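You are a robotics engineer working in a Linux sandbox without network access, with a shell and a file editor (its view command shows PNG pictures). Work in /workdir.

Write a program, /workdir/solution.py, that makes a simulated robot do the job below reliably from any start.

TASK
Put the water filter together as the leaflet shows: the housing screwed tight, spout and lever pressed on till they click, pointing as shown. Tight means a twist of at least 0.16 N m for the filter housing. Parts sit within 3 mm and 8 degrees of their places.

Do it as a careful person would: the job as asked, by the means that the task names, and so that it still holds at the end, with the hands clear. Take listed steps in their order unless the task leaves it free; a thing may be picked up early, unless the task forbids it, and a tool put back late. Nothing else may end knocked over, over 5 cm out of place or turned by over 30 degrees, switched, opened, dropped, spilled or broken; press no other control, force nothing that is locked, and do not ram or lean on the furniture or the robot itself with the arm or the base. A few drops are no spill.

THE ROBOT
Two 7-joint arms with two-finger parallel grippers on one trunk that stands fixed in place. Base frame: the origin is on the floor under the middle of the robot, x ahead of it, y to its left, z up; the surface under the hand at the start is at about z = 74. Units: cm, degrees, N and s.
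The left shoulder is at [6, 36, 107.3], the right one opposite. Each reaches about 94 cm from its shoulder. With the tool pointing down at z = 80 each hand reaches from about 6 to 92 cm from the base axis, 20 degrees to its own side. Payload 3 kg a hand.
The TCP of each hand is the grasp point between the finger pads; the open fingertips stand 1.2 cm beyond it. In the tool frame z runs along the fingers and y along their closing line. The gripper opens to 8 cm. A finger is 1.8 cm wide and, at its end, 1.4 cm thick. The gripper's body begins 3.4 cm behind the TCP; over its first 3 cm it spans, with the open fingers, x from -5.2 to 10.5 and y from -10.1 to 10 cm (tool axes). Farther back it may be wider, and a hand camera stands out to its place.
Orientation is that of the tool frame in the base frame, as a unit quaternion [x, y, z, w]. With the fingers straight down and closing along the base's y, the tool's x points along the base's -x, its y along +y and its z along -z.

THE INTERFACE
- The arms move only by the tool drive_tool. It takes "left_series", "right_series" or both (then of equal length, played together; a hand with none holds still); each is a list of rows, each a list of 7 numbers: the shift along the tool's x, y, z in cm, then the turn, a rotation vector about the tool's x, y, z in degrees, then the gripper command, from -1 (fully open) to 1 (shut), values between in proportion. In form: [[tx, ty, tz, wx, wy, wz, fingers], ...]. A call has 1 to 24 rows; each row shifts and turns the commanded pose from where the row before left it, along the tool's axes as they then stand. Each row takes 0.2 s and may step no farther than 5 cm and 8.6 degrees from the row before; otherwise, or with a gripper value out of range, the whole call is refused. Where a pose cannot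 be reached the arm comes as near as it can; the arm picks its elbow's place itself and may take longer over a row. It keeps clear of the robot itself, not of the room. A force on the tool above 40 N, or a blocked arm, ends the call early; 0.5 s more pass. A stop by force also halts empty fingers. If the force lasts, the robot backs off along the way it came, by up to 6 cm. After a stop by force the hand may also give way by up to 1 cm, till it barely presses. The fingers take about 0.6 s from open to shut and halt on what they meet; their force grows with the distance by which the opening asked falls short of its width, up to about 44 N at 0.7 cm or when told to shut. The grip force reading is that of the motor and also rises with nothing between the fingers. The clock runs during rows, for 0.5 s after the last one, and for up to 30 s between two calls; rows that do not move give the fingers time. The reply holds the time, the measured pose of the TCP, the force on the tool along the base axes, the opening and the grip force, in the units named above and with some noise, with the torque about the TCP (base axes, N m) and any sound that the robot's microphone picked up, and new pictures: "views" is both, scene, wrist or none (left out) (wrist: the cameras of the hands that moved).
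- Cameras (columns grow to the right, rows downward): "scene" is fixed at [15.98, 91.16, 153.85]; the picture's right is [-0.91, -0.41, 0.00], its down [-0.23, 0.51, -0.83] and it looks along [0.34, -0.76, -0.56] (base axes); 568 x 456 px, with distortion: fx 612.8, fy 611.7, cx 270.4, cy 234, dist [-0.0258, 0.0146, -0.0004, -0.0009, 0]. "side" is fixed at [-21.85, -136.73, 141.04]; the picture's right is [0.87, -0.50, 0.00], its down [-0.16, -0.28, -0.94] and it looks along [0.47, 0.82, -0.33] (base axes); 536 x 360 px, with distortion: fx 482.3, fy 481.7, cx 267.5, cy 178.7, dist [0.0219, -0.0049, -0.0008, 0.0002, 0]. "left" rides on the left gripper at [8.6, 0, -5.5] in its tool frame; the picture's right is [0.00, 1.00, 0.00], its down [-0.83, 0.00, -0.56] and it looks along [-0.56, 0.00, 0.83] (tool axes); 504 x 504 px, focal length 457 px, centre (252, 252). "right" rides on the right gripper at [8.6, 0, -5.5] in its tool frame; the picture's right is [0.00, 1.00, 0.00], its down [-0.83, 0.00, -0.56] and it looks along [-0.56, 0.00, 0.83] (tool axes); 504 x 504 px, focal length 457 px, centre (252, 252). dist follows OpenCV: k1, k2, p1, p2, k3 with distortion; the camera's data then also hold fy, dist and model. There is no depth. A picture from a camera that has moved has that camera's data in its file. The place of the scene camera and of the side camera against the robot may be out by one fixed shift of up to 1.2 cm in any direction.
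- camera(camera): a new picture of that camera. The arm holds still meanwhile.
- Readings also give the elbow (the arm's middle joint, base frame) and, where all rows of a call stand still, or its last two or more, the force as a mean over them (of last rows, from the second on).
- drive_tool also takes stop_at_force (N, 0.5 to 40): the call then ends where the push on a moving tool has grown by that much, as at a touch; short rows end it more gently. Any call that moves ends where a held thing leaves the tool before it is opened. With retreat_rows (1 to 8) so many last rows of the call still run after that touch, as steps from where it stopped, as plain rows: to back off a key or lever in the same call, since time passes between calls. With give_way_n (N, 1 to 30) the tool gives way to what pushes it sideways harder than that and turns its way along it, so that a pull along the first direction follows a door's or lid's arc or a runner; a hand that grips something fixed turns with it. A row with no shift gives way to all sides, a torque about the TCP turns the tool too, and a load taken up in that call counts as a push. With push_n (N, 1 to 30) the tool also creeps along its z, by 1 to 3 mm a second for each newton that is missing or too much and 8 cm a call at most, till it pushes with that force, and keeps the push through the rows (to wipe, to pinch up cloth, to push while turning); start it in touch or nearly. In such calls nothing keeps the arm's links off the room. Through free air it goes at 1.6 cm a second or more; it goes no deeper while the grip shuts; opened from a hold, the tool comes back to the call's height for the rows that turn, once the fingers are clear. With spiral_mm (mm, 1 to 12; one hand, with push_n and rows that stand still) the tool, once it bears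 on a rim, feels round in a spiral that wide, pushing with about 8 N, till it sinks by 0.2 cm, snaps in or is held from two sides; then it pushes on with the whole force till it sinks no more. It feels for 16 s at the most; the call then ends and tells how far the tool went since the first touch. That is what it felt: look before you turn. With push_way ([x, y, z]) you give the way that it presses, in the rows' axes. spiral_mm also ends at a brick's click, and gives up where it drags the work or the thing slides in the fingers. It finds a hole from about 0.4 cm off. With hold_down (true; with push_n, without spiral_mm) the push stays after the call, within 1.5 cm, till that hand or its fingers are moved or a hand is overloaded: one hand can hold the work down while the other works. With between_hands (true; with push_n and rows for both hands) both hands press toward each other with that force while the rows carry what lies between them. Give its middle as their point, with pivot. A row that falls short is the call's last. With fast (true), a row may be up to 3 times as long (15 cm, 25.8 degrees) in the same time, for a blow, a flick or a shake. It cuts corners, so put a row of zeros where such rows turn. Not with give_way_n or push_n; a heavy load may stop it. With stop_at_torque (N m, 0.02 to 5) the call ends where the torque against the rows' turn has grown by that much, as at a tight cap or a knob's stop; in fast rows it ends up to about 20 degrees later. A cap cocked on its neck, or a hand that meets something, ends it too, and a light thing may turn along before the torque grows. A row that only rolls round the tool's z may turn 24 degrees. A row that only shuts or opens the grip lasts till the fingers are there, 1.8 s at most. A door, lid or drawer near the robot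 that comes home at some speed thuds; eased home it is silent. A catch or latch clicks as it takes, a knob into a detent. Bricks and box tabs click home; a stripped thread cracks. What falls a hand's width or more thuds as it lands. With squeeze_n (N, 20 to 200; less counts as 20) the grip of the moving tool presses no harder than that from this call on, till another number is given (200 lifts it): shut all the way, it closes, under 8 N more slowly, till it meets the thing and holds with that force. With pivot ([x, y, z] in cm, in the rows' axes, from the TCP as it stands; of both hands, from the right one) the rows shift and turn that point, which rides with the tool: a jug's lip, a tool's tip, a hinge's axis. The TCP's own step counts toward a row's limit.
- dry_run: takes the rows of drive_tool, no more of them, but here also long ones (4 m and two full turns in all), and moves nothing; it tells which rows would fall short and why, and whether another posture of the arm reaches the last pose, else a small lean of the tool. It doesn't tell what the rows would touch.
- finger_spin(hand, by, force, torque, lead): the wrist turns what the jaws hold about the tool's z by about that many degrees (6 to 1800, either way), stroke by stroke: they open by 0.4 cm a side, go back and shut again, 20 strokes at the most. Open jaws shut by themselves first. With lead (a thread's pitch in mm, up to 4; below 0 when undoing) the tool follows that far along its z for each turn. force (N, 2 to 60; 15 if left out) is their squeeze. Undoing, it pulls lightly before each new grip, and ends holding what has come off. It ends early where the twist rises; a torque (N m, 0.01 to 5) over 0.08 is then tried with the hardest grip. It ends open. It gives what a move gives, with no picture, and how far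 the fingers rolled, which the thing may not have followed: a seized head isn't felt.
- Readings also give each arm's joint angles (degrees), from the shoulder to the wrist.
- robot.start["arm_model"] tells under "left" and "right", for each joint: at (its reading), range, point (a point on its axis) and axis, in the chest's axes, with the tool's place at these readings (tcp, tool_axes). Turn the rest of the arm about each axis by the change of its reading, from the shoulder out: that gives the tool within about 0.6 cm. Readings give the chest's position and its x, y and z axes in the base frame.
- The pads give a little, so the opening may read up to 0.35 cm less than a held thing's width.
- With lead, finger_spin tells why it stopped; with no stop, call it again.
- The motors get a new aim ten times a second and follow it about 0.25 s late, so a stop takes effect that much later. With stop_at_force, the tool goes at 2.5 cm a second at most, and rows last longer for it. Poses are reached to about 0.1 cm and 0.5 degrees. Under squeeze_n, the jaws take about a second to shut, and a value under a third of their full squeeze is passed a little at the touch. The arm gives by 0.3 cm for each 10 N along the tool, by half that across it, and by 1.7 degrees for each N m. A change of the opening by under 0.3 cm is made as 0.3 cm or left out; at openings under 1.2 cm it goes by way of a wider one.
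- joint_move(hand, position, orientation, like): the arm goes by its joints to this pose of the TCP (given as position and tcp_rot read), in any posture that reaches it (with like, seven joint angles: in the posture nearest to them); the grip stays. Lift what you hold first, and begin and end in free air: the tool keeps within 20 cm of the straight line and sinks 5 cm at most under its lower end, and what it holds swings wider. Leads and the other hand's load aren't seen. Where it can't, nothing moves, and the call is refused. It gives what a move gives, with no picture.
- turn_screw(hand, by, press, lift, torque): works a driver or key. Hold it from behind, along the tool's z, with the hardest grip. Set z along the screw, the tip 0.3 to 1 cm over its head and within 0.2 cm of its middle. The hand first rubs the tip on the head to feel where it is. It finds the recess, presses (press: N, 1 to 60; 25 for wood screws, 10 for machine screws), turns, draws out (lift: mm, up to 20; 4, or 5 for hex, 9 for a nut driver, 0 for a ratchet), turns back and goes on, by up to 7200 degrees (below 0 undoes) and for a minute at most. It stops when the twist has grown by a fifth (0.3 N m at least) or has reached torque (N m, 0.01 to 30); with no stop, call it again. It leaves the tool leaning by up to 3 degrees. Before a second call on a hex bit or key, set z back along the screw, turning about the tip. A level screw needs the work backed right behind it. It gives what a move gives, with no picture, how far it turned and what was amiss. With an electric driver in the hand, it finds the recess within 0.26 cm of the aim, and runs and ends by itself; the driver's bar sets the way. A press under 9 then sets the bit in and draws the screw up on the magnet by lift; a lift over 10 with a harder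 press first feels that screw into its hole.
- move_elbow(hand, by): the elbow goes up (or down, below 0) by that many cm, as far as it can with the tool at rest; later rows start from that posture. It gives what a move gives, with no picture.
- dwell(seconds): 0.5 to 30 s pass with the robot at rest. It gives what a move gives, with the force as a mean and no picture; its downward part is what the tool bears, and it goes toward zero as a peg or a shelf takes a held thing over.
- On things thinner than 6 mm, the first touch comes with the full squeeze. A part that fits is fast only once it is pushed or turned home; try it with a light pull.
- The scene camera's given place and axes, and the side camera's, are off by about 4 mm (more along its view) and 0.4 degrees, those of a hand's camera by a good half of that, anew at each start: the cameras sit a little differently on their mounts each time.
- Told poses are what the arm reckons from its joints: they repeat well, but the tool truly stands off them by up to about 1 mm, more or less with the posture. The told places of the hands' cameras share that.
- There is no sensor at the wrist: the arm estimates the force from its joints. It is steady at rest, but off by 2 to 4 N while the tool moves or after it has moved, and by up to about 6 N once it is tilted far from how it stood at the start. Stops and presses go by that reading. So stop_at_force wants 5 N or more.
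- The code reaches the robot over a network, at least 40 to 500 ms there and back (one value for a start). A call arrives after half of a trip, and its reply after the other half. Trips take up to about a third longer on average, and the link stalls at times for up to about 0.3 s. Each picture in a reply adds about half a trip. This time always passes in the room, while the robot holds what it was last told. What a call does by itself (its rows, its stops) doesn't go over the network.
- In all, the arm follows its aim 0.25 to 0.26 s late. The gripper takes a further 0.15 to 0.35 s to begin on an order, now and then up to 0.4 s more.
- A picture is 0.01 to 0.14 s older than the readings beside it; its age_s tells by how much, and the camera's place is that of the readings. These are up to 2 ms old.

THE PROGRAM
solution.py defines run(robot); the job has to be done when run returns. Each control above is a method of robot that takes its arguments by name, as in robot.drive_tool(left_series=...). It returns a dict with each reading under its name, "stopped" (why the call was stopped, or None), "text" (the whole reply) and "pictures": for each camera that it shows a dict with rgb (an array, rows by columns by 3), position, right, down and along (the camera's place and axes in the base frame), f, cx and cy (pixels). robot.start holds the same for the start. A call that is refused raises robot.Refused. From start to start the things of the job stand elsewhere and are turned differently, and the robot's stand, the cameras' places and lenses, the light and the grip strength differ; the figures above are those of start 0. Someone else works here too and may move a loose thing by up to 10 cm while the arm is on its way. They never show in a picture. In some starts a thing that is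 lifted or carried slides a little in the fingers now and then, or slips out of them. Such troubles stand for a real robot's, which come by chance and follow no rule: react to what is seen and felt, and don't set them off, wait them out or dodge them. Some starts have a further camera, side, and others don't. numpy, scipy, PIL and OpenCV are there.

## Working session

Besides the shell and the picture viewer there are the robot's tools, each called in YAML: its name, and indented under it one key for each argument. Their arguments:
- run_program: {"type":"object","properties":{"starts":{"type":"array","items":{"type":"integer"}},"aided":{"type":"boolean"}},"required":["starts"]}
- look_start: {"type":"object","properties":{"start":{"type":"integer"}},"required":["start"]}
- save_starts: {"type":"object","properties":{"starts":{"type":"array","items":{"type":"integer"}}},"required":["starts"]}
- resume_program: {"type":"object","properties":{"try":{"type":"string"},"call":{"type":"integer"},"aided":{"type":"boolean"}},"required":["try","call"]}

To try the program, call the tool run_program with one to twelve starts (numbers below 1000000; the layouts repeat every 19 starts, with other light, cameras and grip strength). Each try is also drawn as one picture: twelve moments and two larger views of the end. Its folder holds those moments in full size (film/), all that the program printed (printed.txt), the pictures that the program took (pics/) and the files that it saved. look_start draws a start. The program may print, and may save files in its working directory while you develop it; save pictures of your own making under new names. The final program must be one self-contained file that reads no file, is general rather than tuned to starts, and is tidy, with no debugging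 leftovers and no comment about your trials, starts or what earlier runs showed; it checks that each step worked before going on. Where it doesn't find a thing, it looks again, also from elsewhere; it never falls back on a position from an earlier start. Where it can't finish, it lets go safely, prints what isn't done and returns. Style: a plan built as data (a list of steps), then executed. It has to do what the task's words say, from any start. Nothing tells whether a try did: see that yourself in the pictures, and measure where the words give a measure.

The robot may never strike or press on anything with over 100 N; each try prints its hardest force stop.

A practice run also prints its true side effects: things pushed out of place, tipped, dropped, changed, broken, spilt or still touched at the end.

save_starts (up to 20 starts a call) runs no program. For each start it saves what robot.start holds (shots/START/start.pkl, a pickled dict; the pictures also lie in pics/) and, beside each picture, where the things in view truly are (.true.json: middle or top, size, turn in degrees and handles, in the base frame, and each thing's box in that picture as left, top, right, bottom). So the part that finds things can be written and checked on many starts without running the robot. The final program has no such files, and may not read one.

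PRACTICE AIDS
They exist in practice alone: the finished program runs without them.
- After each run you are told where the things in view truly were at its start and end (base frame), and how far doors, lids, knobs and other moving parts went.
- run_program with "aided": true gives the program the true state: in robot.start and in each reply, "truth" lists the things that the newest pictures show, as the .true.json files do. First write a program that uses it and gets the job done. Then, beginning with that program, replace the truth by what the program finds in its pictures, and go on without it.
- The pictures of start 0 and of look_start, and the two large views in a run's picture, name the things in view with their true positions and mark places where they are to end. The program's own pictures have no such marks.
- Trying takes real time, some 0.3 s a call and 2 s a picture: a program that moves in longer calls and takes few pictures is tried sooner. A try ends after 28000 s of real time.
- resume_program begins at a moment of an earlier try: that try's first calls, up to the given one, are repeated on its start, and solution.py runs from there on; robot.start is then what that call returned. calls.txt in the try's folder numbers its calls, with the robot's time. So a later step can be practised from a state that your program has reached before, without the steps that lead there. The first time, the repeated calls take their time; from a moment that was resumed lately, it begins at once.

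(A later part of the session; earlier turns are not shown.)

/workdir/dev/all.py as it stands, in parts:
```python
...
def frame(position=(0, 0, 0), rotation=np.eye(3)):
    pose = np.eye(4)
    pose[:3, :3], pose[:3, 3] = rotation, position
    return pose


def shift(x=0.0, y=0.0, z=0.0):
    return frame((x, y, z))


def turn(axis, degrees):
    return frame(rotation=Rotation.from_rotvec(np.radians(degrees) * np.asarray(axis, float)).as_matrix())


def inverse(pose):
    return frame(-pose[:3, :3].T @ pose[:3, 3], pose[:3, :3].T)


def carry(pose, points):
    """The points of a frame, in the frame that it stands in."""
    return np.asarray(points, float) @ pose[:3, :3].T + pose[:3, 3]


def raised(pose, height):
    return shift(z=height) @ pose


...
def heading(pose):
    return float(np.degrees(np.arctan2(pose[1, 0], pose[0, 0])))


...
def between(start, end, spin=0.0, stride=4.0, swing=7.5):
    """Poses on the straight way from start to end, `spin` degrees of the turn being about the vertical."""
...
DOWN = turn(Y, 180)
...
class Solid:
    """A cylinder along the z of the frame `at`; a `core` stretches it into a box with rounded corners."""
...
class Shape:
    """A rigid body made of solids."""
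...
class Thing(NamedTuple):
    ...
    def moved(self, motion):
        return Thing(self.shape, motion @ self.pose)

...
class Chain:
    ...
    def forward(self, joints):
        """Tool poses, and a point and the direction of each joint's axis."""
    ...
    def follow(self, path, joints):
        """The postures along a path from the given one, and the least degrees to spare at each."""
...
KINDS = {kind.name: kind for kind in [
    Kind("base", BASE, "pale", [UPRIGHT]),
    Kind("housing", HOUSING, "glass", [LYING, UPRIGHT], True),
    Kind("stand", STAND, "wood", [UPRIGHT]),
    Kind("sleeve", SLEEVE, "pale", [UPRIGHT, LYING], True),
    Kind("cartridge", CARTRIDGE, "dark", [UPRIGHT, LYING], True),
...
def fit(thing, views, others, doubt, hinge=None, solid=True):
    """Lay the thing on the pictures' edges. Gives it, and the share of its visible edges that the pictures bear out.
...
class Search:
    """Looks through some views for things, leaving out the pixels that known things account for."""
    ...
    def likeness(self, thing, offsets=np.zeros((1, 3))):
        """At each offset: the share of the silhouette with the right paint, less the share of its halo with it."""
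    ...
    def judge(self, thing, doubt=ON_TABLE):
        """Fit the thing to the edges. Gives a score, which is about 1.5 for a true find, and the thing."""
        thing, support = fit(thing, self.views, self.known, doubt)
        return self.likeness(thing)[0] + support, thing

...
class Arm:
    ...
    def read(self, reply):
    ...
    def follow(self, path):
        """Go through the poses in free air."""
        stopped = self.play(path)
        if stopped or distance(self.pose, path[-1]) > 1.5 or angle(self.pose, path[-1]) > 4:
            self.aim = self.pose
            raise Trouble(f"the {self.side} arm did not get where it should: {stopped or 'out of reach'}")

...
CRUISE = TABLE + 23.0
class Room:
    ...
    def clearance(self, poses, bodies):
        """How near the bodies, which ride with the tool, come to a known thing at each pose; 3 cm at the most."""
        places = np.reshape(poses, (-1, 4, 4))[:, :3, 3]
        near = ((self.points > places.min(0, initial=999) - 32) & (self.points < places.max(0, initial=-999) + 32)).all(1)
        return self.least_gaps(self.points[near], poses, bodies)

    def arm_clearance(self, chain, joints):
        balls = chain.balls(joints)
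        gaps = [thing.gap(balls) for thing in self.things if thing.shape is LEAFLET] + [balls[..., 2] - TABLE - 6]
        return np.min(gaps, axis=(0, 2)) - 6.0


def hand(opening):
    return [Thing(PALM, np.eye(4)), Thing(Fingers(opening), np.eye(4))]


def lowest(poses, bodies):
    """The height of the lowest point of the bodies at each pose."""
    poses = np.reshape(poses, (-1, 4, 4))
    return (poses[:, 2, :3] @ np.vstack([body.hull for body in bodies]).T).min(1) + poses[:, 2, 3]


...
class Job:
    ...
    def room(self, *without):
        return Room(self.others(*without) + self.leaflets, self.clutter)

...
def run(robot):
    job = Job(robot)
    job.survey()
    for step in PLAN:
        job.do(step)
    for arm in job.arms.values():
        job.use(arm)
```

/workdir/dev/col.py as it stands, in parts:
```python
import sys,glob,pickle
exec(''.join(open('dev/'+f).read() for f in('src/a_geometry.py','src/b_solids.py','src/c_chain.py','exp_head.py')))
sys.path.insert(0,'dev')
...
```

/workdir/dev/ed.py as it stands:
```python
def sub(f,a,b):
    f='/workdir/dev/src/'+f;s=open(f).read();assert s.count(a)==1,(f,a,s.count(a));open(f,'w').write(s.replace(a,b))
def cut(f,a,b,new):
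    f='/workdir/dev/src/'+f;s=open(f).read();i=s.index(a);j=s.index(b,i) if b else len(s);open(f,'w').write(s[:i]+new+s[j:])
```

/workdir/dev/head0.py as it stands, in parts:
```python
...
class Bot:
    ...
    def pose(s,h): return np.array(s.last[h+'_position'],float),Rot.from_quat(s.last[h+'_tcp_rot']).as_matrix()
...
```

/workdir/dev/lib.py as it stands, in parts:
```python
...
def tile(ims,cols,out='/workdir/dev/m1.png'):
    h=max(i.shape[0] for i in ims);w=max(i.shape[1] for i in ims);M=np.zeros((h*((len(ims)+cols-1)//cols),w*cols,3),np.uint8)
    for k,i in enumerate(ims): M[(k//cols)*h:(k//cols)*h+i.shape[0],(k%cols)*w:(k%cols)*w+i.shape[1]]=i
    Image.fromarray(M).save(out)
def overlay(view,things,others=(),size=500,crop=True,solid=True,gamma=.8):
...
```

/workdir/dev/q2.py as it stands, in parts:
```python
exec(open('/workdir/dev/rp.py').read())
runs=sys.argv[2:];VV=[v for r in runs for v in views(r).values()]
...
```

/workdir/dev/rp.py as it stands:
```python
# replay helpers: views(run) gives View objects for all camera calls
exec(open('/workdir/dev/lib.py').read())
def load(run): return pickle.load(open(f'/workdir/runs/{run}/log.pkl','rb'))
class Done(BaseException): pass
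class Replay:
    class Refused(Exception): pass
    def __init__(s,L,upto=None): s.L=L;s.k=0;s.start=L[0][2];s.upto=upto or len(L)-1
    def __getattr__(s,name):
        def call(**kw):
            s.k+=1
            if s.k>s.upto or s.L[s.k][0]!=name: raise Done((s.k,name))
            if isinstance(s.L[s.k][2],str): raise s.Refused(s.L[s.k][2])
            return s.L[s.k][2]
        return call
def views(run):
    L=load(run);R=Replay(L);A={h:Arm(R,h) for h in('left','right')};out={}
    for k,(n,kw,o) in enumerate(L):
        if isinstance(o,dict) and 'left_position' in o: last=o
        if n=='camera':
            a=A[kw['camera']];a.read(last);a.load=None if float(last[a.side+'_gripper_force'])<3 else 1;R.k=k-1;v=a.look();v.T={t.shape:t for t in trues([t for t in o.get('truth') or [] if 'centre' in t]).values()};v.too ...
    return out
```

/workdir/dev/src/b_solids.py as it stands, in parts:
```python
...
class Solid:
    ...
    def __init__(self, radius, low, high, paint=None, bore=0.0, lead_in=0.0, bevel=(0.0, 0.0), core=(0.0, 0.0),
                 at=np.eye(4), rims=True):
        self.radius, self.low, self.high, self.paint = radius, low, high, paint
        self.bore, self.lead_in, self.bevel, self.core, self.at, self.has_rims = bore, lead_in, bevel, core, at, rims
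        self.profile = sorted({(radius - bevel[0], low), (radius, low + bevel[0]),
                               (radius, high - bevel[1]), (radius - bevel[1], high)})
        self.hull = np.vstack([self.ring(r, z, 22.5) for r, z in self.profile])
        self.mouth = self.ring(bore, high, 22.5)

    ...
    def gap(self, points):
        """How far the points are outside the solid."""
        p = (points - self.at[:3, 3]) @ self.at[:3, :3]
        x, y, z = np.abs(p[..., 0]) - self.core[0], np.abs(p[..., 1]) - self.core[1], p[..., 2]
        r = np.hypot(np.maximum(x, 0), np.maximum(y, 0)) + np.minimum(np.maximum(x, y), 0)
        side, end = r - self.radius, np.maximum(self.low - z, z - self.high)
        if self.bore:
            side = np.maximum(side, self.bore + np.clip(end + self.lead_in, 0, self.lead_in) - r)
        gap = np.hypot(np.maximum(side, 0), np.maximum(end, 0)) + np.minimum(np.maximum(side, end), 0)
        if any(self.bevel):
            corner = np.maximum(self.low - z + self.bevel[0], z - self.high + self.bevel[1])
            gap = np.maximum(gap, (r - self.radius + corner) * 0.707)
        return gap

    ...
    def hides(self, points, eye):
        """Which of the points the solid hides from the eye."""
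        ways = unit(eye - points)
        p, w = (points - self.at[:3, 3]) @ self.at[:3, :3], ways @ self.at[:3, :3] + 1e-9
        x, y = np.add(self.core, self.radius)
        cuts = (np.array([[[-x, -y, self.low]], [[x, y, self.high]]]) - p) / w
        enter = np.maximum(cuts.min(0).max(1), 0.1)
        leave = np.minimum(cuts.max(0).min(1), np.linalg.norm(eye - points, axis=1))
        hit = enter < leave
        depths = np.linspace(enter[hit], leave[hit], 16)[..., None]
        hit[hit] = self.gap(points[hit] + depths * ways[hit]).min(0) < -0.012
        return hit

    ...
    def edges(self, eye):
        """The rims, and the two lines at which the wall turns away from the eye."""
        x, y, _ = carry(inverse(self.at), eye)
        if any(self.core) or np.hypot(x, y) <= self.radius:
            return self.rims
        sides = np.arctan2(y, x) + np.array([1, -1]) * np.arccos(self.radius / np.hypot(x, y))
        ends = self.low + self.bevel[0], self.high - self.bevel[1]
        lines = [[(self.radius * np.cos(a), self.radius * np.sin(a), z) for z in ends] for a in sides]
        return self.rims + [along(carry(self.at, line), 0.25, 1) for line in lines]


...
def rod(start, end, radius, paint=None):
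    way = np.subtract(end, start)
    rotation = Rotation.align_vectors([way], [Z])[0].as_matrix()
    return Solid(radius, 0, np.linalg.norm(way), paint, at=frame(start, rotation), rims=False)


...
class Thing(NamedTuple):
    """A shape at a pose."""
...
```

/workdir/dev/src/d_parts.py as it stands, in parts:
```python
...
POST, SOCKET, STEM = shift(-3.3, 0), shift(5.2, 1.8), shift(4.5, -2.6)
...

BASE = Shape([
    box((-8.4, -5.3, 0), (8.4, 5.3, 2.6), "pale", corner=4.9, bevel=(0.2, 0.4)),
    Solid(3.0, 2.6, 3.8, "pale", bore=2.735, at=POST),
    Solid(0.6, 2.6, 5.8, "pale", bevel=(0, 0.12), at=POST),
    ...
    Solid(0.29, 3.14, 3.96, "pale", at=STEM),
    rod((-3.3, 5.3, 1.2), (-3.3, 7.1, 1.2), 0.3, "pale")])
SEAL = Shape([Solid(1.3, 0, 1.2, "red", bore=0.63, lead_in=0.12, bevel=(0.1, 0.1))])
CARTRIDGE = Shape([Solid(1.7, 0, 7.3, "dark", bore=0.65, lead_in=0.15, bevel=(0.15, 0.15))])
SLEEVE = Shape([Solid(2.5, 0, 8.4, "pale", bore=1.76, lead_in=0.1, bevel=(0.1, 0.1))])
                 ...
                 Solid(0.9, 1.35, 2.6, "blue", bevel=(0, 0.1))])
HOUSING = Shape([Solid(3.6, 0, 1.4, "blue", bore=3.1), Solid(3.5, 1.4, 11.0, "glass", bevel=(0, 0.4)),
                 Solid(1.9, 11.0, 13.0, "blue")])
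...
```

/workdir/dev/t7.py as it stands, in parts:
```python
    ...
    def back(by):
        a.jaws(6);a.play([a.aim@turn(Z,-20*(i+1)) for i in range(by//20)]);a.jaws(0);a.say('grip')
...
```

View /workdir/dev/m1.png

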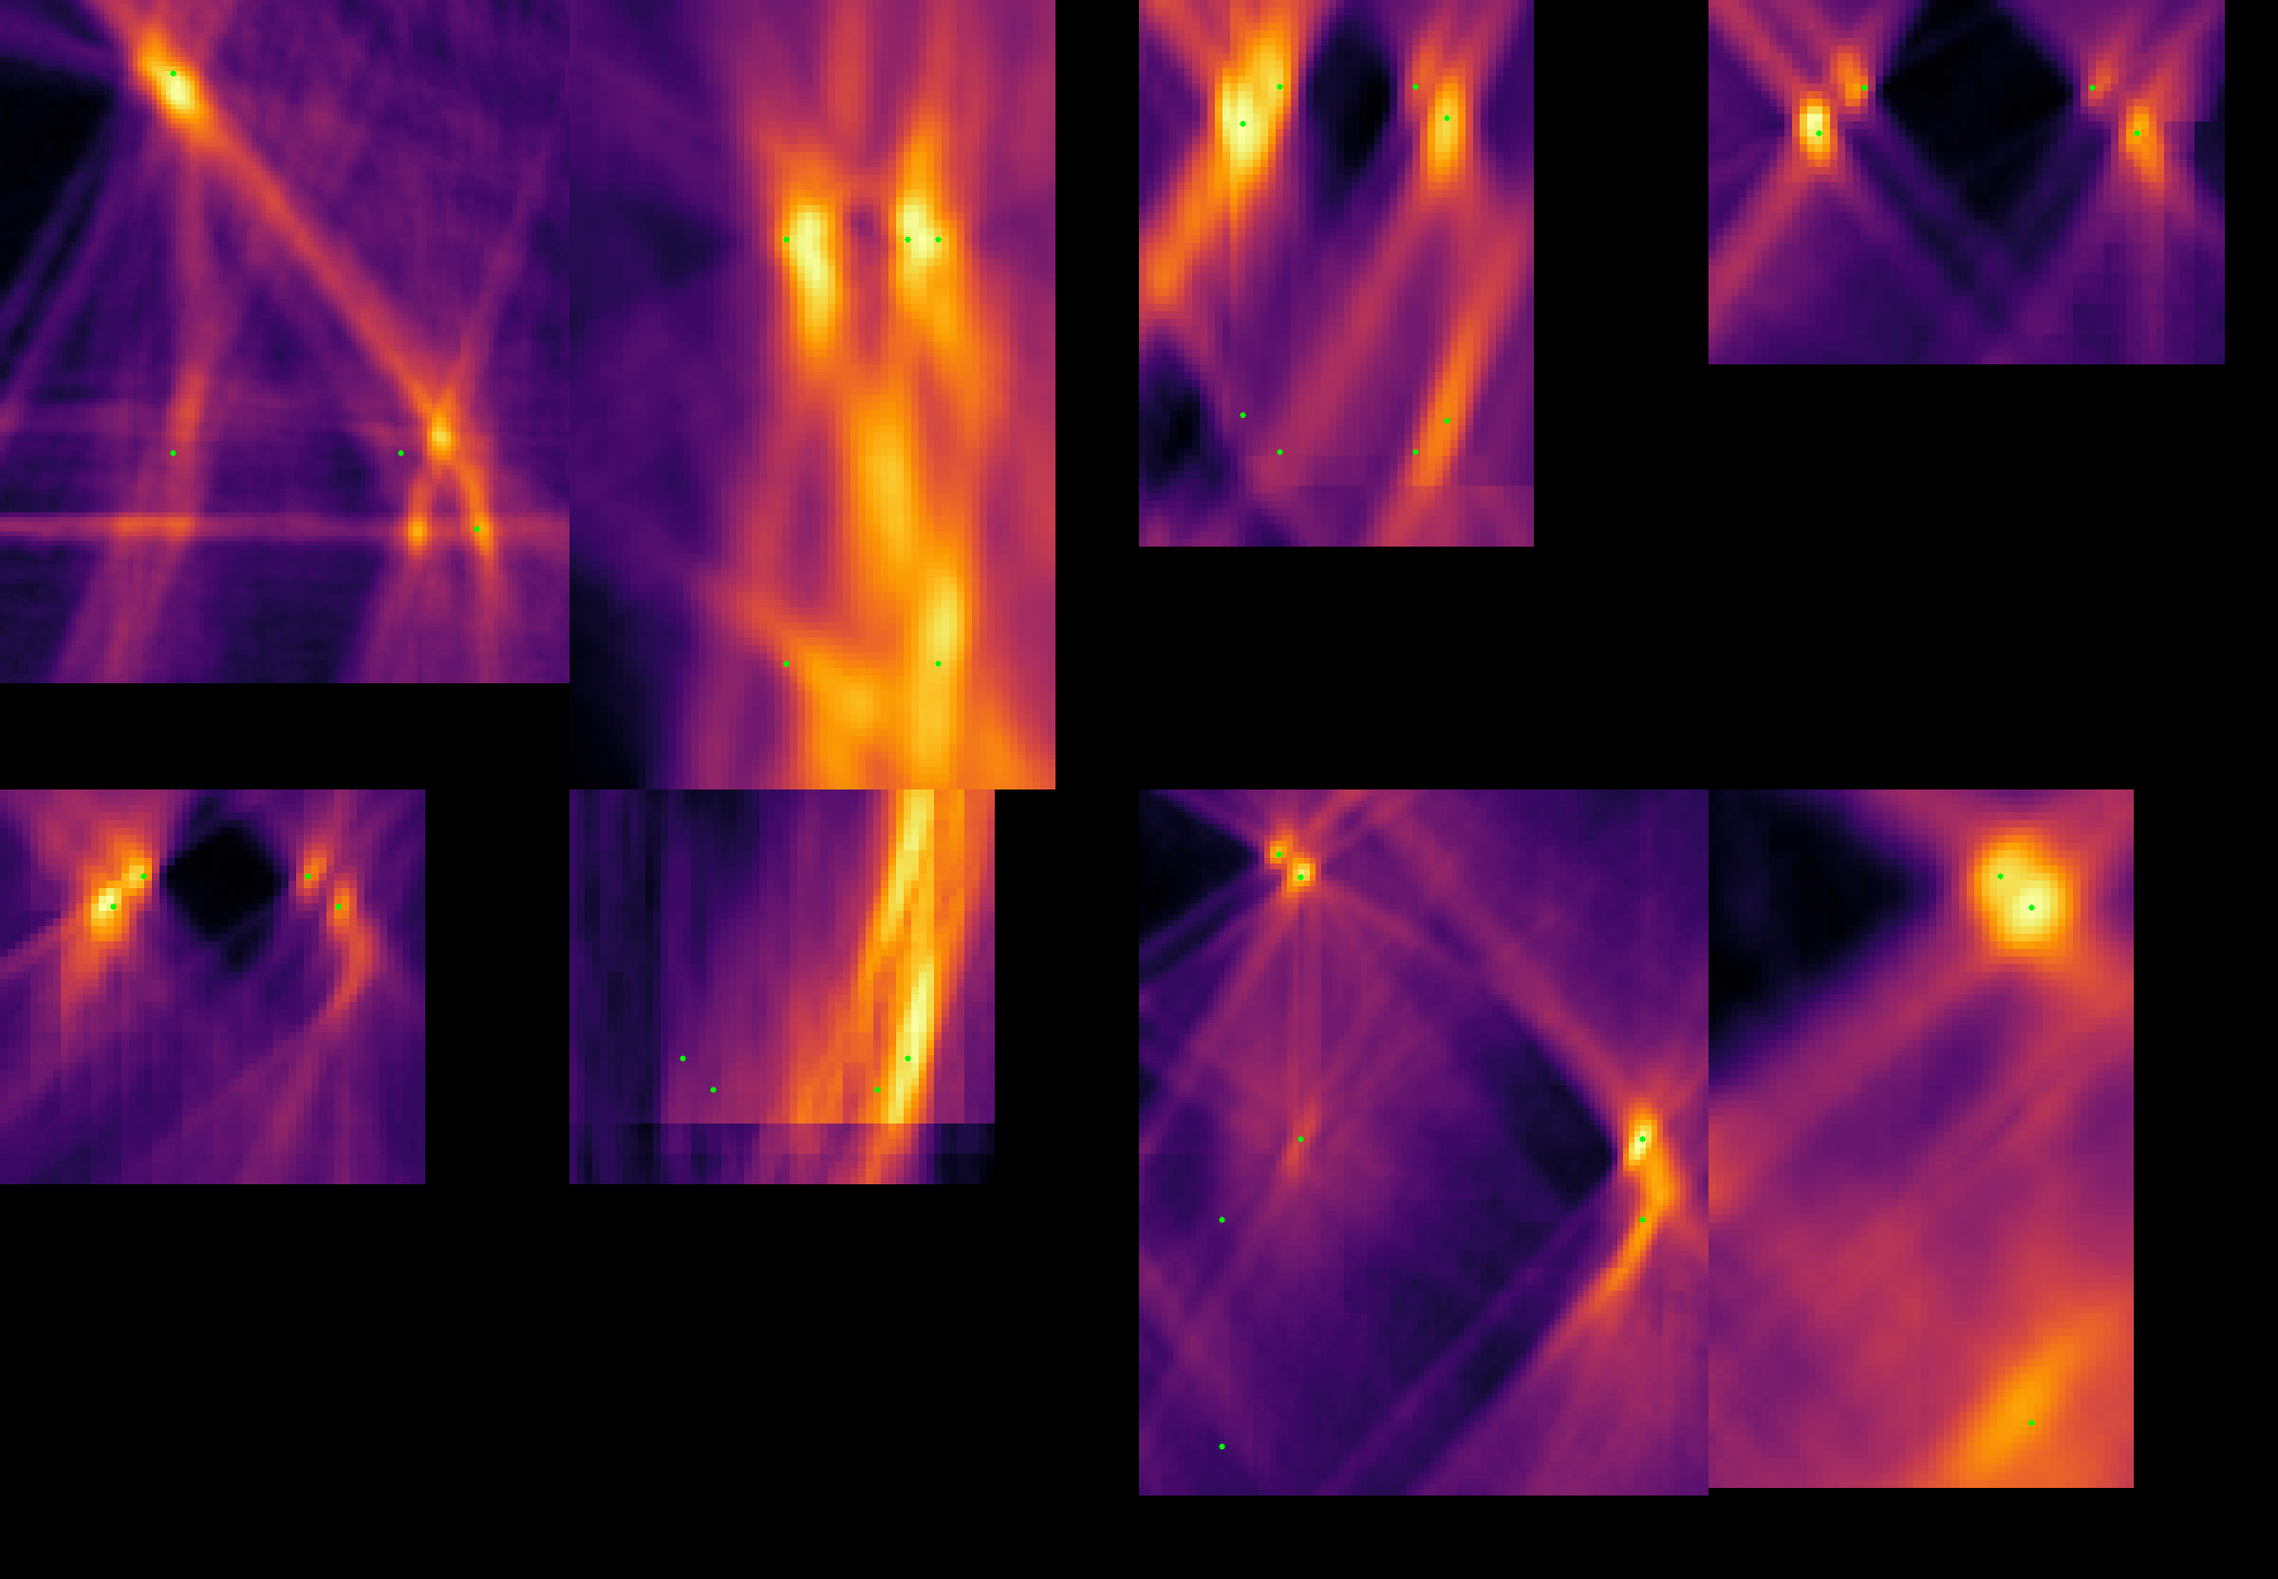

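```bash
cd /workdir/dev && python - <<'E'
from ed import *
cut('d_parts.py','CARTRIDGE = ','STOPPER','''CARTRIDGE = Shape([Solid(1.7, 0, 7.3, "dark", bore=0.64, lead_in=0.13, bevel=(0.13, 0.13))])
SLEEVE = Shape([Solid(2.51, 0, 8.4, "pale", bore=1.75, lead_in=0.08, bevel=(0.09, 0.09))])
''')
cut('d_parts.py','HOUSING = ','SPOUT =','''HOUSING = Shape([Solid(3.6, 0, 1.4, "blue", bore=3.19, bevel=(0.08, 0.08)), Solid(3.51, 1.4, 10.6, "glass", bore=3.2),
                 Solid(3.28, 10.6, 11.1, "glass"), Solid(1.92, 11.1, 12.93, "blue")])
''')
E
time python q2.py b 018_start57 018_start58 018_start59 && python -c "
from PIL import Image
i=Image.open('m1.png');i.resize((i.width*2//3,i.height*2//3)).save('m1.png')"
```

```text
35 [((2.75), (3.8), (0.98)), ((0.6), (5.62), (0.8)), ((0.47), (5.82), (0.74)), ((3.1), (3.62), (0.65)), ((3.12), (3.1), (0.63)), ((3.12), (3.37), (0.6)), ((3.1), (2.8), (0.6)), ((0.57), (2.6), (0.59)), ((0.65), (3.82), (0.55)), ((0.62), (3.72), (0.55)), ((0.62), (4.05), (0.52)), ((3.0), (3.82), (0.51))]
35 [((0.52), (4.5), (0.98)), ((1.0), (4.6), (0.74)), ((1.1), (4.5), (0.65)), ((0.32), (4.92), (0.56)), ((0.25), (3.95), (0.53)), ((1.12), (2.62), (0.51)), ((0.2), (3.65), (0.5)), ((1.12), (3.22), (0.5)), ((1.12), (3.0), (0.49)), ((0.2), (4.12), (0.49)), ((0.77), (4.15), (0.48)), ((0.95), (2.87), (0.46))]
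35 [((0.3), (3.9), (0.98)), ((0.75), (3.12), (0.76)), ((0.22), (2.47), (0.75)), ((0.8), (3.02), (0.75)), ((0.2), (2.3), (0.74)), ((0.3), (3.07), (0.72)), ((0.9), (2.72), (0.54)), ((0.77), (2.55), (0.54)), ((0.1), (3.1), (0.52))]
1 [((1.27), (1.22), (0.99)), ((0.2), (1.3), (0.99)), ((0.62), (1.2), (0.95)), ((0.38), (1.2), (0.92)), ((0.87), (1.32), (0.91)), ((0.57), (3.0), (0.91)), ((0.3), (3.15), (0.9)), ((0.92), (3.12), (0.87)), ((0.9), (3.35), (0.86)), ((1.17), (1.37), (0.85)), ((0.7), (3.47), (0.83)), ((1.27), (3.27), (0.76))]
real	0m27.913s
user	0m27.940s
sys	0m1.147s
```

View /workdir/dev/m1.png

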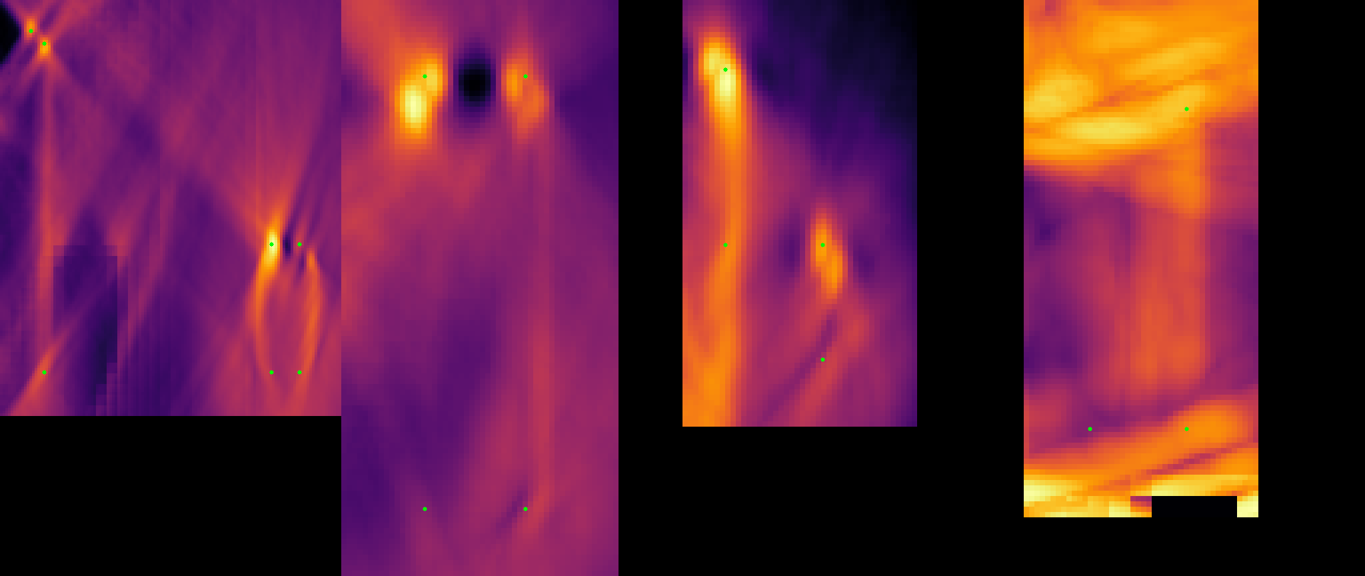

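```bash
cd /workdir/dev && python - <<'E'
from ed import *
cut('d_parts.py','    Solid(3.0, 2.6, 3.8','    rod((-3.3','''    Solid(3.1, 2.6, 3.8, "pale", bore=2.75, bevel=(0, 0.13), at=POST),
    Solid(0.6, 2.6, 5.8, "pale", bevel=(0, 0.14), at=POST),
    Solid(1.11, 2.6, 4.6, "pale", bore=0.52, lead_in=0.1, bevel=(0, 0.1), at=SOCKET),
    Solid(0.8, 2.6, 3.1, "pale", bevel=(0, 0.06), at=STEM),
    Solid(0.3, 3.1, 3.97, "pale", bevel=(0, 0.05), at=STEM),
''')
sub('b_solids.py','''        self.profile = sorted(''','''        self.back = np.linalg.inv(at)
        self.profile = sorted(''')
sub('b_solids.py','p = (points - self.at[:3, 3]) @ self.at[:3, :3]\n        x, y, z','p = carry(self.back, points)\n        x, y, z')
sub('b_solids.py','p, w = (points - self.at[:3, 3]) @ self.at[:3, :3], ways @ self.at[:3, :3] + 1e-9','p, w = carry(self.back, points), ways @ self.back[:3, :3].T + 1e-9')
sub('b_solids.py','carry(inverse(self.at), eye)','carry(self.back, eye)')
cut('d_parts.py','SEAL = ','CARTRIDGE =','SEAL = rubber_seal(2.6)\n')
sub('d_parts.py','''
BASE = Shape([''','''

def rubber_seal(width):
    """The seal, squeezed to a width along its y."""
    return Shape([Solid(1.3, 0, 1.2, "red", bore=0.63, lead_in=0.11, bevel=(0.11, 0.11),
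                        at=np.diag([1, width / 2.6, 1, 1]))])


BASE = Shape([''')
E
cat > q3.py <<'E'
exec(open('/workdir/dev/rp.py').read())
for r in('018_start57','018_start58','018_start59'):
  V=views(r)
  for k,v in V.items():
    if v.w<2.7 and v.w>2 and k<35:
        T=v.T[SEAL];p=T.pose@turn(Z,-heading(inverse(v.tool@DOWN)@T.pose));out=[]
        for w in(2.3,2.36,2.42,2.48,2.54,2.6):
            t,s=fit(Thing(rubber_seal(w),p),[v],[],np.array([0.3, 0.03, 0.4, 0.5, 5.0, 2.0]),v.tool@shift(z=.3));out.append(f"{w} {s:.2f} {np.round((t.middle-T.middle)@v.tool[:3,:3],2)}")
        print(r,k,v.w,v.o[v.h+'_gripper_force'],' | '.join(out))
V=views('018_start57');ims=[]
for k in(26,40,52): 
    v=V[k];t,s=fit(v.T[BASE],[v],[x for x in v.T.values() if x.shape is not BASE],np.array([.1,.1,.06,.1,.1,.6]));print(s,t.middle-v.T[BASE].middle);ims.append(overlay(v,[t],[x for x in v.T.values() if x.shape is not BASE],size=700))
tile(ims,3)
E
python q3.py
cat > q4.py <<'E'
exec(open('/workdir/dev/rp.py').read())
L=load(sys.argv[1]);R=Replay(L)
import traceback
w0=way_by_joints
def way_by_joints(arm,goal,room):
    try: return w0(arm,goal,room)
    except Trouble:
        print('joints',arm.joints,'\n',arm.aim,'\n',goal)
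        bodies = hand(arm.width)
        for level in CRUISE + np.arange(0, 21, 4):
            start, end = [raised(pose, max(level - lowest(pose, bodies)[0], 0)) for pose in (arm.aim, goal)]
            postures, spare = arm.chain.postures([goal])
            ends = [arm.chain.follow(between(low, high), joints)[0][-1] for low, high, joints in ((arm.aim, start, arm.joints), (goal, end, postures[0]))]
            sweep = np.linspace(*ends, 24);tools = arm.chain.forward(sweep)[0]
            print(level,ends,room.clearance(tools[1:-1], bodies).min(),room.arm_clearance(arm.chain, sweep).min(),tools[:, 2, 3].min(),start[2,3],end[2,3])
        raise
try: run(R)
except BaseException as e: print(repr(e))
E
python q4.py 018_start57; python q4.py 018_start59
```

```text
018_start57 26 2.39 6.3 2.3 0.49 [ 0.05 -0.03  0.08] | 2.36 0.55 [ 0.1  -0.06  0.05] | 2.42 0.65 [ 0.05 -0.07  0.08] | 2.48 0.64 [-0.03 -0.07  0.14] | 2.54 0.57 [-0.04 -0.05  0.14] | 2.6 0.55 [-0.04 -0.03  0.14]
018_start57 29 2.39 6.5 2.3 0.52 [ 0.27 -0.03 -0.07] | 2.36 0.60 [ 0.2  -0.03 -0.03] | 2.42 0.67 [ 0.1  -0.04  0.04] | 2.48 0.66 [ 0.01 -0.04  0.1 ] | 2.54 0.60 [-0.01 -0.02  0.12] | 2.6 0.55 [-0.07 -0.01  0.15]
018_start57 33 2.39 5.6 2.3 0.36 [ 0.5  -0.04 -0.32] | 2.36 0.37 [ 0.45 -0.03 -0.31] | 2.42 0.37 [ 0.37 -0.02 -0.24] | 2.48 0.36 [ 0.3  -0.02 -0.19] | 2.54 0.35 [ 0.13 -0.02 -0.08] | 2.6 0.33 [-0.04 -0.02  0.03]
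018_start58 26 2.4 7.6 2.3 0.59 [ 0.1  -0.04 -0.13] | 2.36 0.68 [-0.03 -0.04 -0.05] | 2.42 0.72 [-0.13 -0.04  0.02] | 2.48 0.69 [-0.22 -0.04  0.08] | 2.54 0.61 [-0.28 -0.05  0.12] | 2.6 0.54 [-0.21 -0.06  0.08]
018_start58 29 2.4 7.7 2.3 0.57 [ 0.13 -0.02 -0.02] | 2.36 0.70 [ 0.08 -0.01  0.01] | 2.42 0.72 [-0.03 -0.01  0.09] | 2.48 0.68 [-0.13 -0.02  0.15] | 2.54 0.59 [-0.12 -0.04  0.14] | 2.6 0.55 [-0.11 -0.05  0.14]
018_start59 27 2.37 5.4 2.3 0.50 [ 0.    0.07 -0.01] | 2.36 0.55 [-0.02  0.09  0.01] | 2.42 0.59 [-0.    0.11 -0.01] | 2.48 0.70 [-0.09  0.11  0.05] | 2.54 0.63 [-0.15  0.11  0.11] | 2.6 0.57 [-0.15  0.09  0.11]
018_start59 30 2.37 5.4 2.3 0.51 [ 0.08  0.09 -0.03] | 2.36 0.54 [ 0.05  0.1  -0.01] | 2.42 0.61 [0.03 0.11 0.  ] | 2.48 0.57 [-0.05  0.12  0.06] | 2.54 0.57 [-0.07  0.1   0.07] | 2.6 0.55 [-0.11  0.09  0.1 ]
018_start59 34 2.49 8.9 2.3 0.39 [ 0.12  0.09 -0.11] | 2.36 0.42 [ 0.1   0.1  -0.09] | 2.42 0.44 [ 0.05  0.1  -0.06] | 2.48 0.37 [-0.07  0.1   0.02] | 2.54 0.38 [-0.    0.13 -0.02] | 2.6 0.41 [ 0.43  0.08 -0.31]
0.5579404595585831 [ 0.017  0.013 -0.074]
0.5191882450289356 [ 0.042  0.036 -0.041]
0.5522165149210481 [-0.113 -0.025 -0.072]
Done((31, 'camera'))
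joints [-51.8  58.   78.2 132.3  -3.3  40.1 -95.4] 
 [[ 0.291 -0.866 -0.407 47.14 ]
 [-0.497 -0.5    0.71  -3.28 ]
 [-0.818 -0.004 -0.575 93.75 ]
 [ 0.     0.     0.     1.   ]] 
 [[ -1.   0.   0.  38.]
 [  0.   1.   0. -52.]
 [ -0.   0.  -1. 108.]
 [  0.   0.   0.   1.]]
97.0 [array([-57.755,  54.66 ,  89.03 , 130.719,   0.299,  47.289, -90.045]), array([-33.959, -34.914,   6.712, 150.416,   4.261,  64.379, -30.266])] -0.7785448042729669 19.095394685409133 86.34547464080396 102.23149280341804 108.0
101.0 [array([-60.071,  53.525,  93.817, 129.142,   1.726,  50.68 , -87.486]), array([-33.959, -34.914,   6.712, 150.416,   4.261,  64.379, -30.266])] -0.5736709233110231 20.911713635573022 87.68477663728439 106.23149280341804 108.0
105.0 [array([-61.887,  52.597,  98.204, 126.924,   3.004,  54.162, -84.863]), array([-33.959, -34.914,   6.712, 150.416,   4.261,  64.379, -30.266])] -0.17866339229571504 22.65083812640958 88.96448440412294 110.23149280341804 108.0
109.0 [array([-63.141,  51.767, 102.111, 124.075,   4.144,  57.709, -82.203]), array([-34.012, -35.854,   6.502, 147.797,   4.11 ,  67.937, -30.255])] 1.2317598485478463 24.897949432683617 91.02512645744092 114.23149280341804 110.2
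113.0 [array([-63.801,  50.926, 105.484, 120.601,   5.168,  61.309, -79.535]), array([-34.127, -36.824,   6.157, 142.591,   3.838,  74.112, -30.218])] 3.0 27.8328159863337 93.91250426243886 118.23149280341804 114.2
117.0 [array([-63.86 ,  49.982, 108.29 , 116.497,   6.1  ,  64.966, -76.884]), array([-34.252, -36.946,   5.861, 136.842,   3.579,  79.983, -30.16 ])] 3.0 31.070851017329403 97.14463751606428 122.23149280341804 118.2
Trouble('there is no free way for the right arm')
```

View /workdir/dev/m1.png

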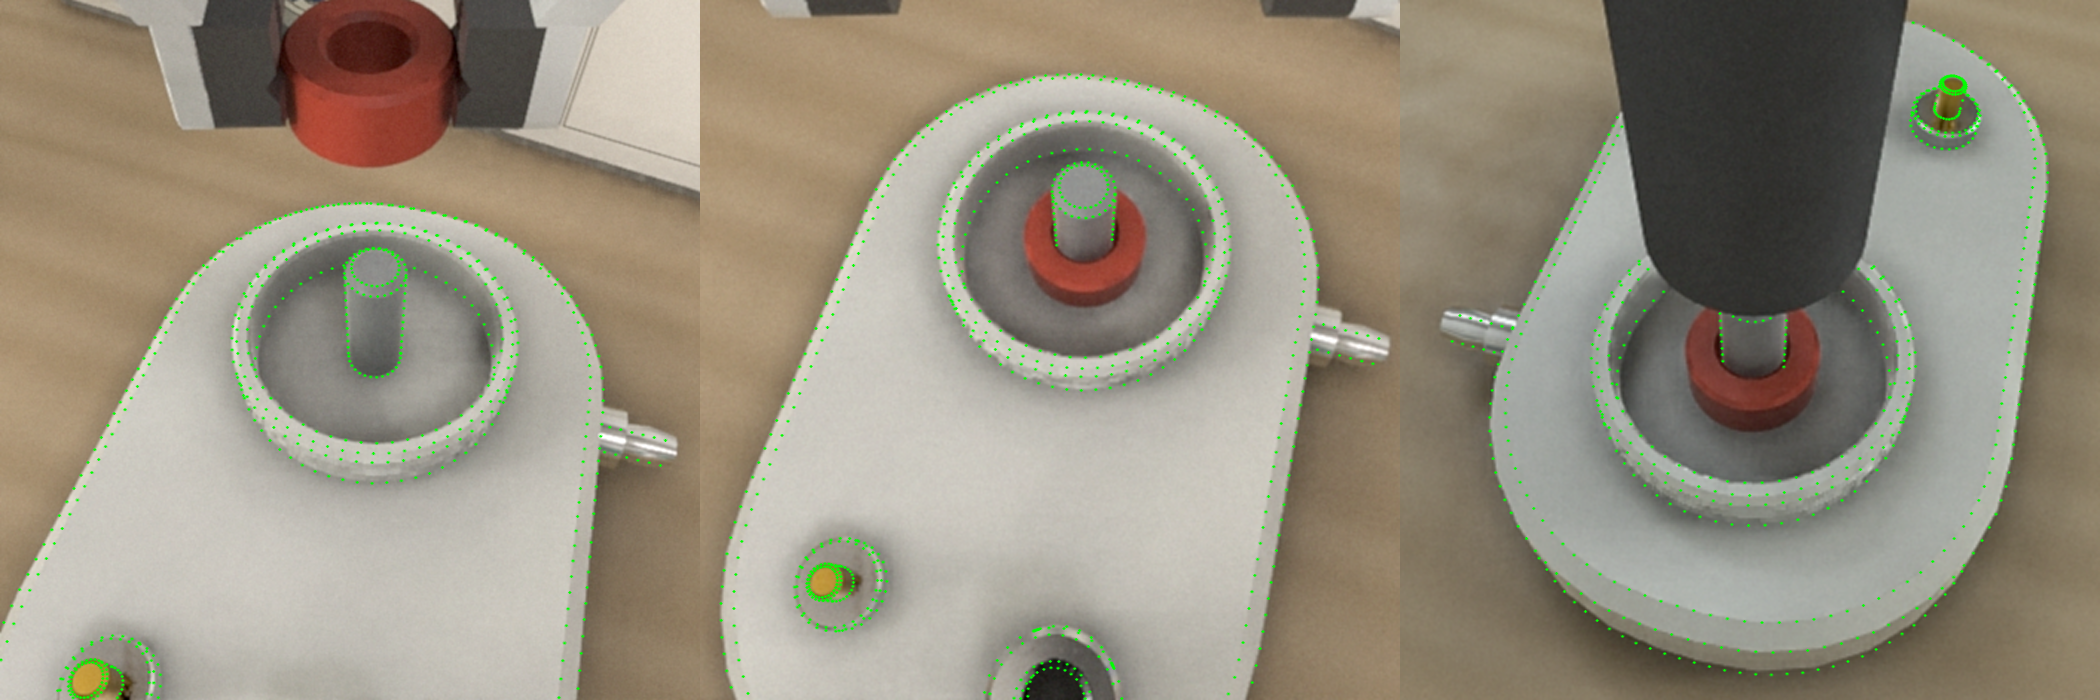

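```bash
cd /workdir/dev && cat > q5.py <<'E'
exec(open('/workdir/dev/rp.py').read())
import re
rng=np.random.default_rng(0)
for r in sys.argv[1:]:
  V=views(r);N=open(f'/workdir/runs/{r}/notes.txt').read().split('\n');seen={}
  for i,l in enumerate(N):
    if ' TAKE ' in l and i+1<len(N):
        name=l.split()[3];k=int(N[i+1].split()[0]);sh=KINDS[name].shape
        if k not in V or sh not in V[k].T or seen.get(name,0)>1: continue
        seen[name]=seen.get(name,0)+1
        v=V[k];T=v.T[sh];S=Search([v],[x for x in v.T.values() if x.shape is not sh]);d=np.array([0.3, 0.3, 0.06, 0.3, 0.3, 3.0]);out=[]
        for m in(0.2,.7,1.5,3,6):
            res=[]
            for a in range(0,360,120):
                s,t=S.judge(T.moved(frame(m*turn(Z,a+20)[:3,0])),d);res.append((s,np.linalg.norm(t.middle-T.middle)))
            good=[s for s,e in res if e<.4];bad=[s for s,e in res if e>=.4]
            out.append(f"{m}: "+(f"ok {min(good):.2f} " if good else '')+(f"BAD {max(bad):.2f}" if bad else ''))
        print(r,k,name,f"like {S.likeness(T)[0]:.2f}",' | '.join(out))
E
python q5.py 018_start57 018_start58 018_start59
```

```text
018_start57 20 seal like 0.83 0.2: ok 1.44  | 0.7: ok 1.42  | 1.5: BAD 0.74 | 3: BAD 0.09 | 6: BAD 0.04
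018_start57 46 cartridge like 0.89 0.2: ok 1.60  | 0.7: ok 1.59  | 1.5: BAD 0.89 | 3: BAD 0.18 | 6: BAD 0.07
018_start57 65 sleeve like 0.76 0.2: ok 1.38  | 0.7: ok 1.38  | 1.5: BAD 0.78 | 3: BAD 0.33 | 6: BAD 0.25
018_start57 86 stopper like 0.92 0.2: ok 1.44  | 0.7: ok 1.43  | 1.5: BAD 0.71 | 3: BAD 0.24 | 6: BAD 0.13
018_start57 97 stopper like 0.90 0.2: ok 1.44  | 0.7: ok 1.44  | 1.5: BAD 0.86 | 3: BAD 0.27 | 6: BAD 0.16
018_start57 117 housing like 0.79 0.2: ok 0.96  | 0.7: ok 0.97  | 1.5: BAD 0.96 | 3: BAD 0.69 | 6: BAD 0.43
018_start57 126 housing like 0.79 0.2: ok 1.08  | 0.7: ok 1.00  | 1.5: BAD 0.95 | 3: BAD 0.78 | 6: BAD 0.41
018_start58 20 seal like 0.83 0.2: ok 1.53  | 0.7: ok 1.53  | 1.5: BAD 0.52 | 3: BAD 0.04 | 6: BAD 0.13
018_start58 39 cartridge like 0.74 0.2: ok 1.47  | 0.7: ok 1.47  | 1.5: BAD 0.86 | 3: BAD 0.52 | 6: BAD 0.30
018_start58 59 sleeve like 0.89 0.2: ok 1.52  | 0.7: ok 1.52  | 1.5: BAD 0.85 | 3: BAD 0.30 | 6: BAD 0.13
018_start58 80 stopper like 0.90 0.2: ok 1.54  | 0.7: ok 1.54  | 1.5: BAD 0.68 | 3: BAD 0.32 | 6: BAD 0.01
018_start58 100 housing like 0.76 0.2: ok 1.17  | 0.7: ok 1.15  | 1.5: BAD 0.86 | 3: BAD 0.54 | 6: BAD 0.18
018_start58 116 housing like 0.63 0.2: ok 1.12  | 0.7: ok 1.12  | 1.5: BAD 0.77 | 3: BAD 0.59 | 6: BAD 0.16
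018_start59 21 seal like 0.84 0.2: ok 1.51  | 0.7: ok 1.51  | 1.5: BAD 0.54 | 3: BAD 0.07 | 6: BAD 0.03
018_start59 49 cartridge like 0.92 0.2: ok 1.67  | 0.7: ok 1.67  | 1.5: BAD 0.89 | 3: BAD 0.43 | 6: BAD 0.24
018_start59 68 sleeve like 0.90 0.2: ok 1.59  | 0.7: ok 1.59  | 1.5: BAD 0.91 | 3: BAD 0.48 | 6: BAD 0.27
018_start59 88 stopper like 0.92 0.2: ok 1.55  | 0.7: ok 1.55  | 1.5: BAD 0.73 | 3: BAD 0.33 | 6: BAD 0.03
018_start59 107 housing like 0.76 0.2: ok 1.12  | 0.7: ok 1.12  | 1.5: BAD 0.83 | 3: BAD 0.54 | 6: BAD 0.15
```

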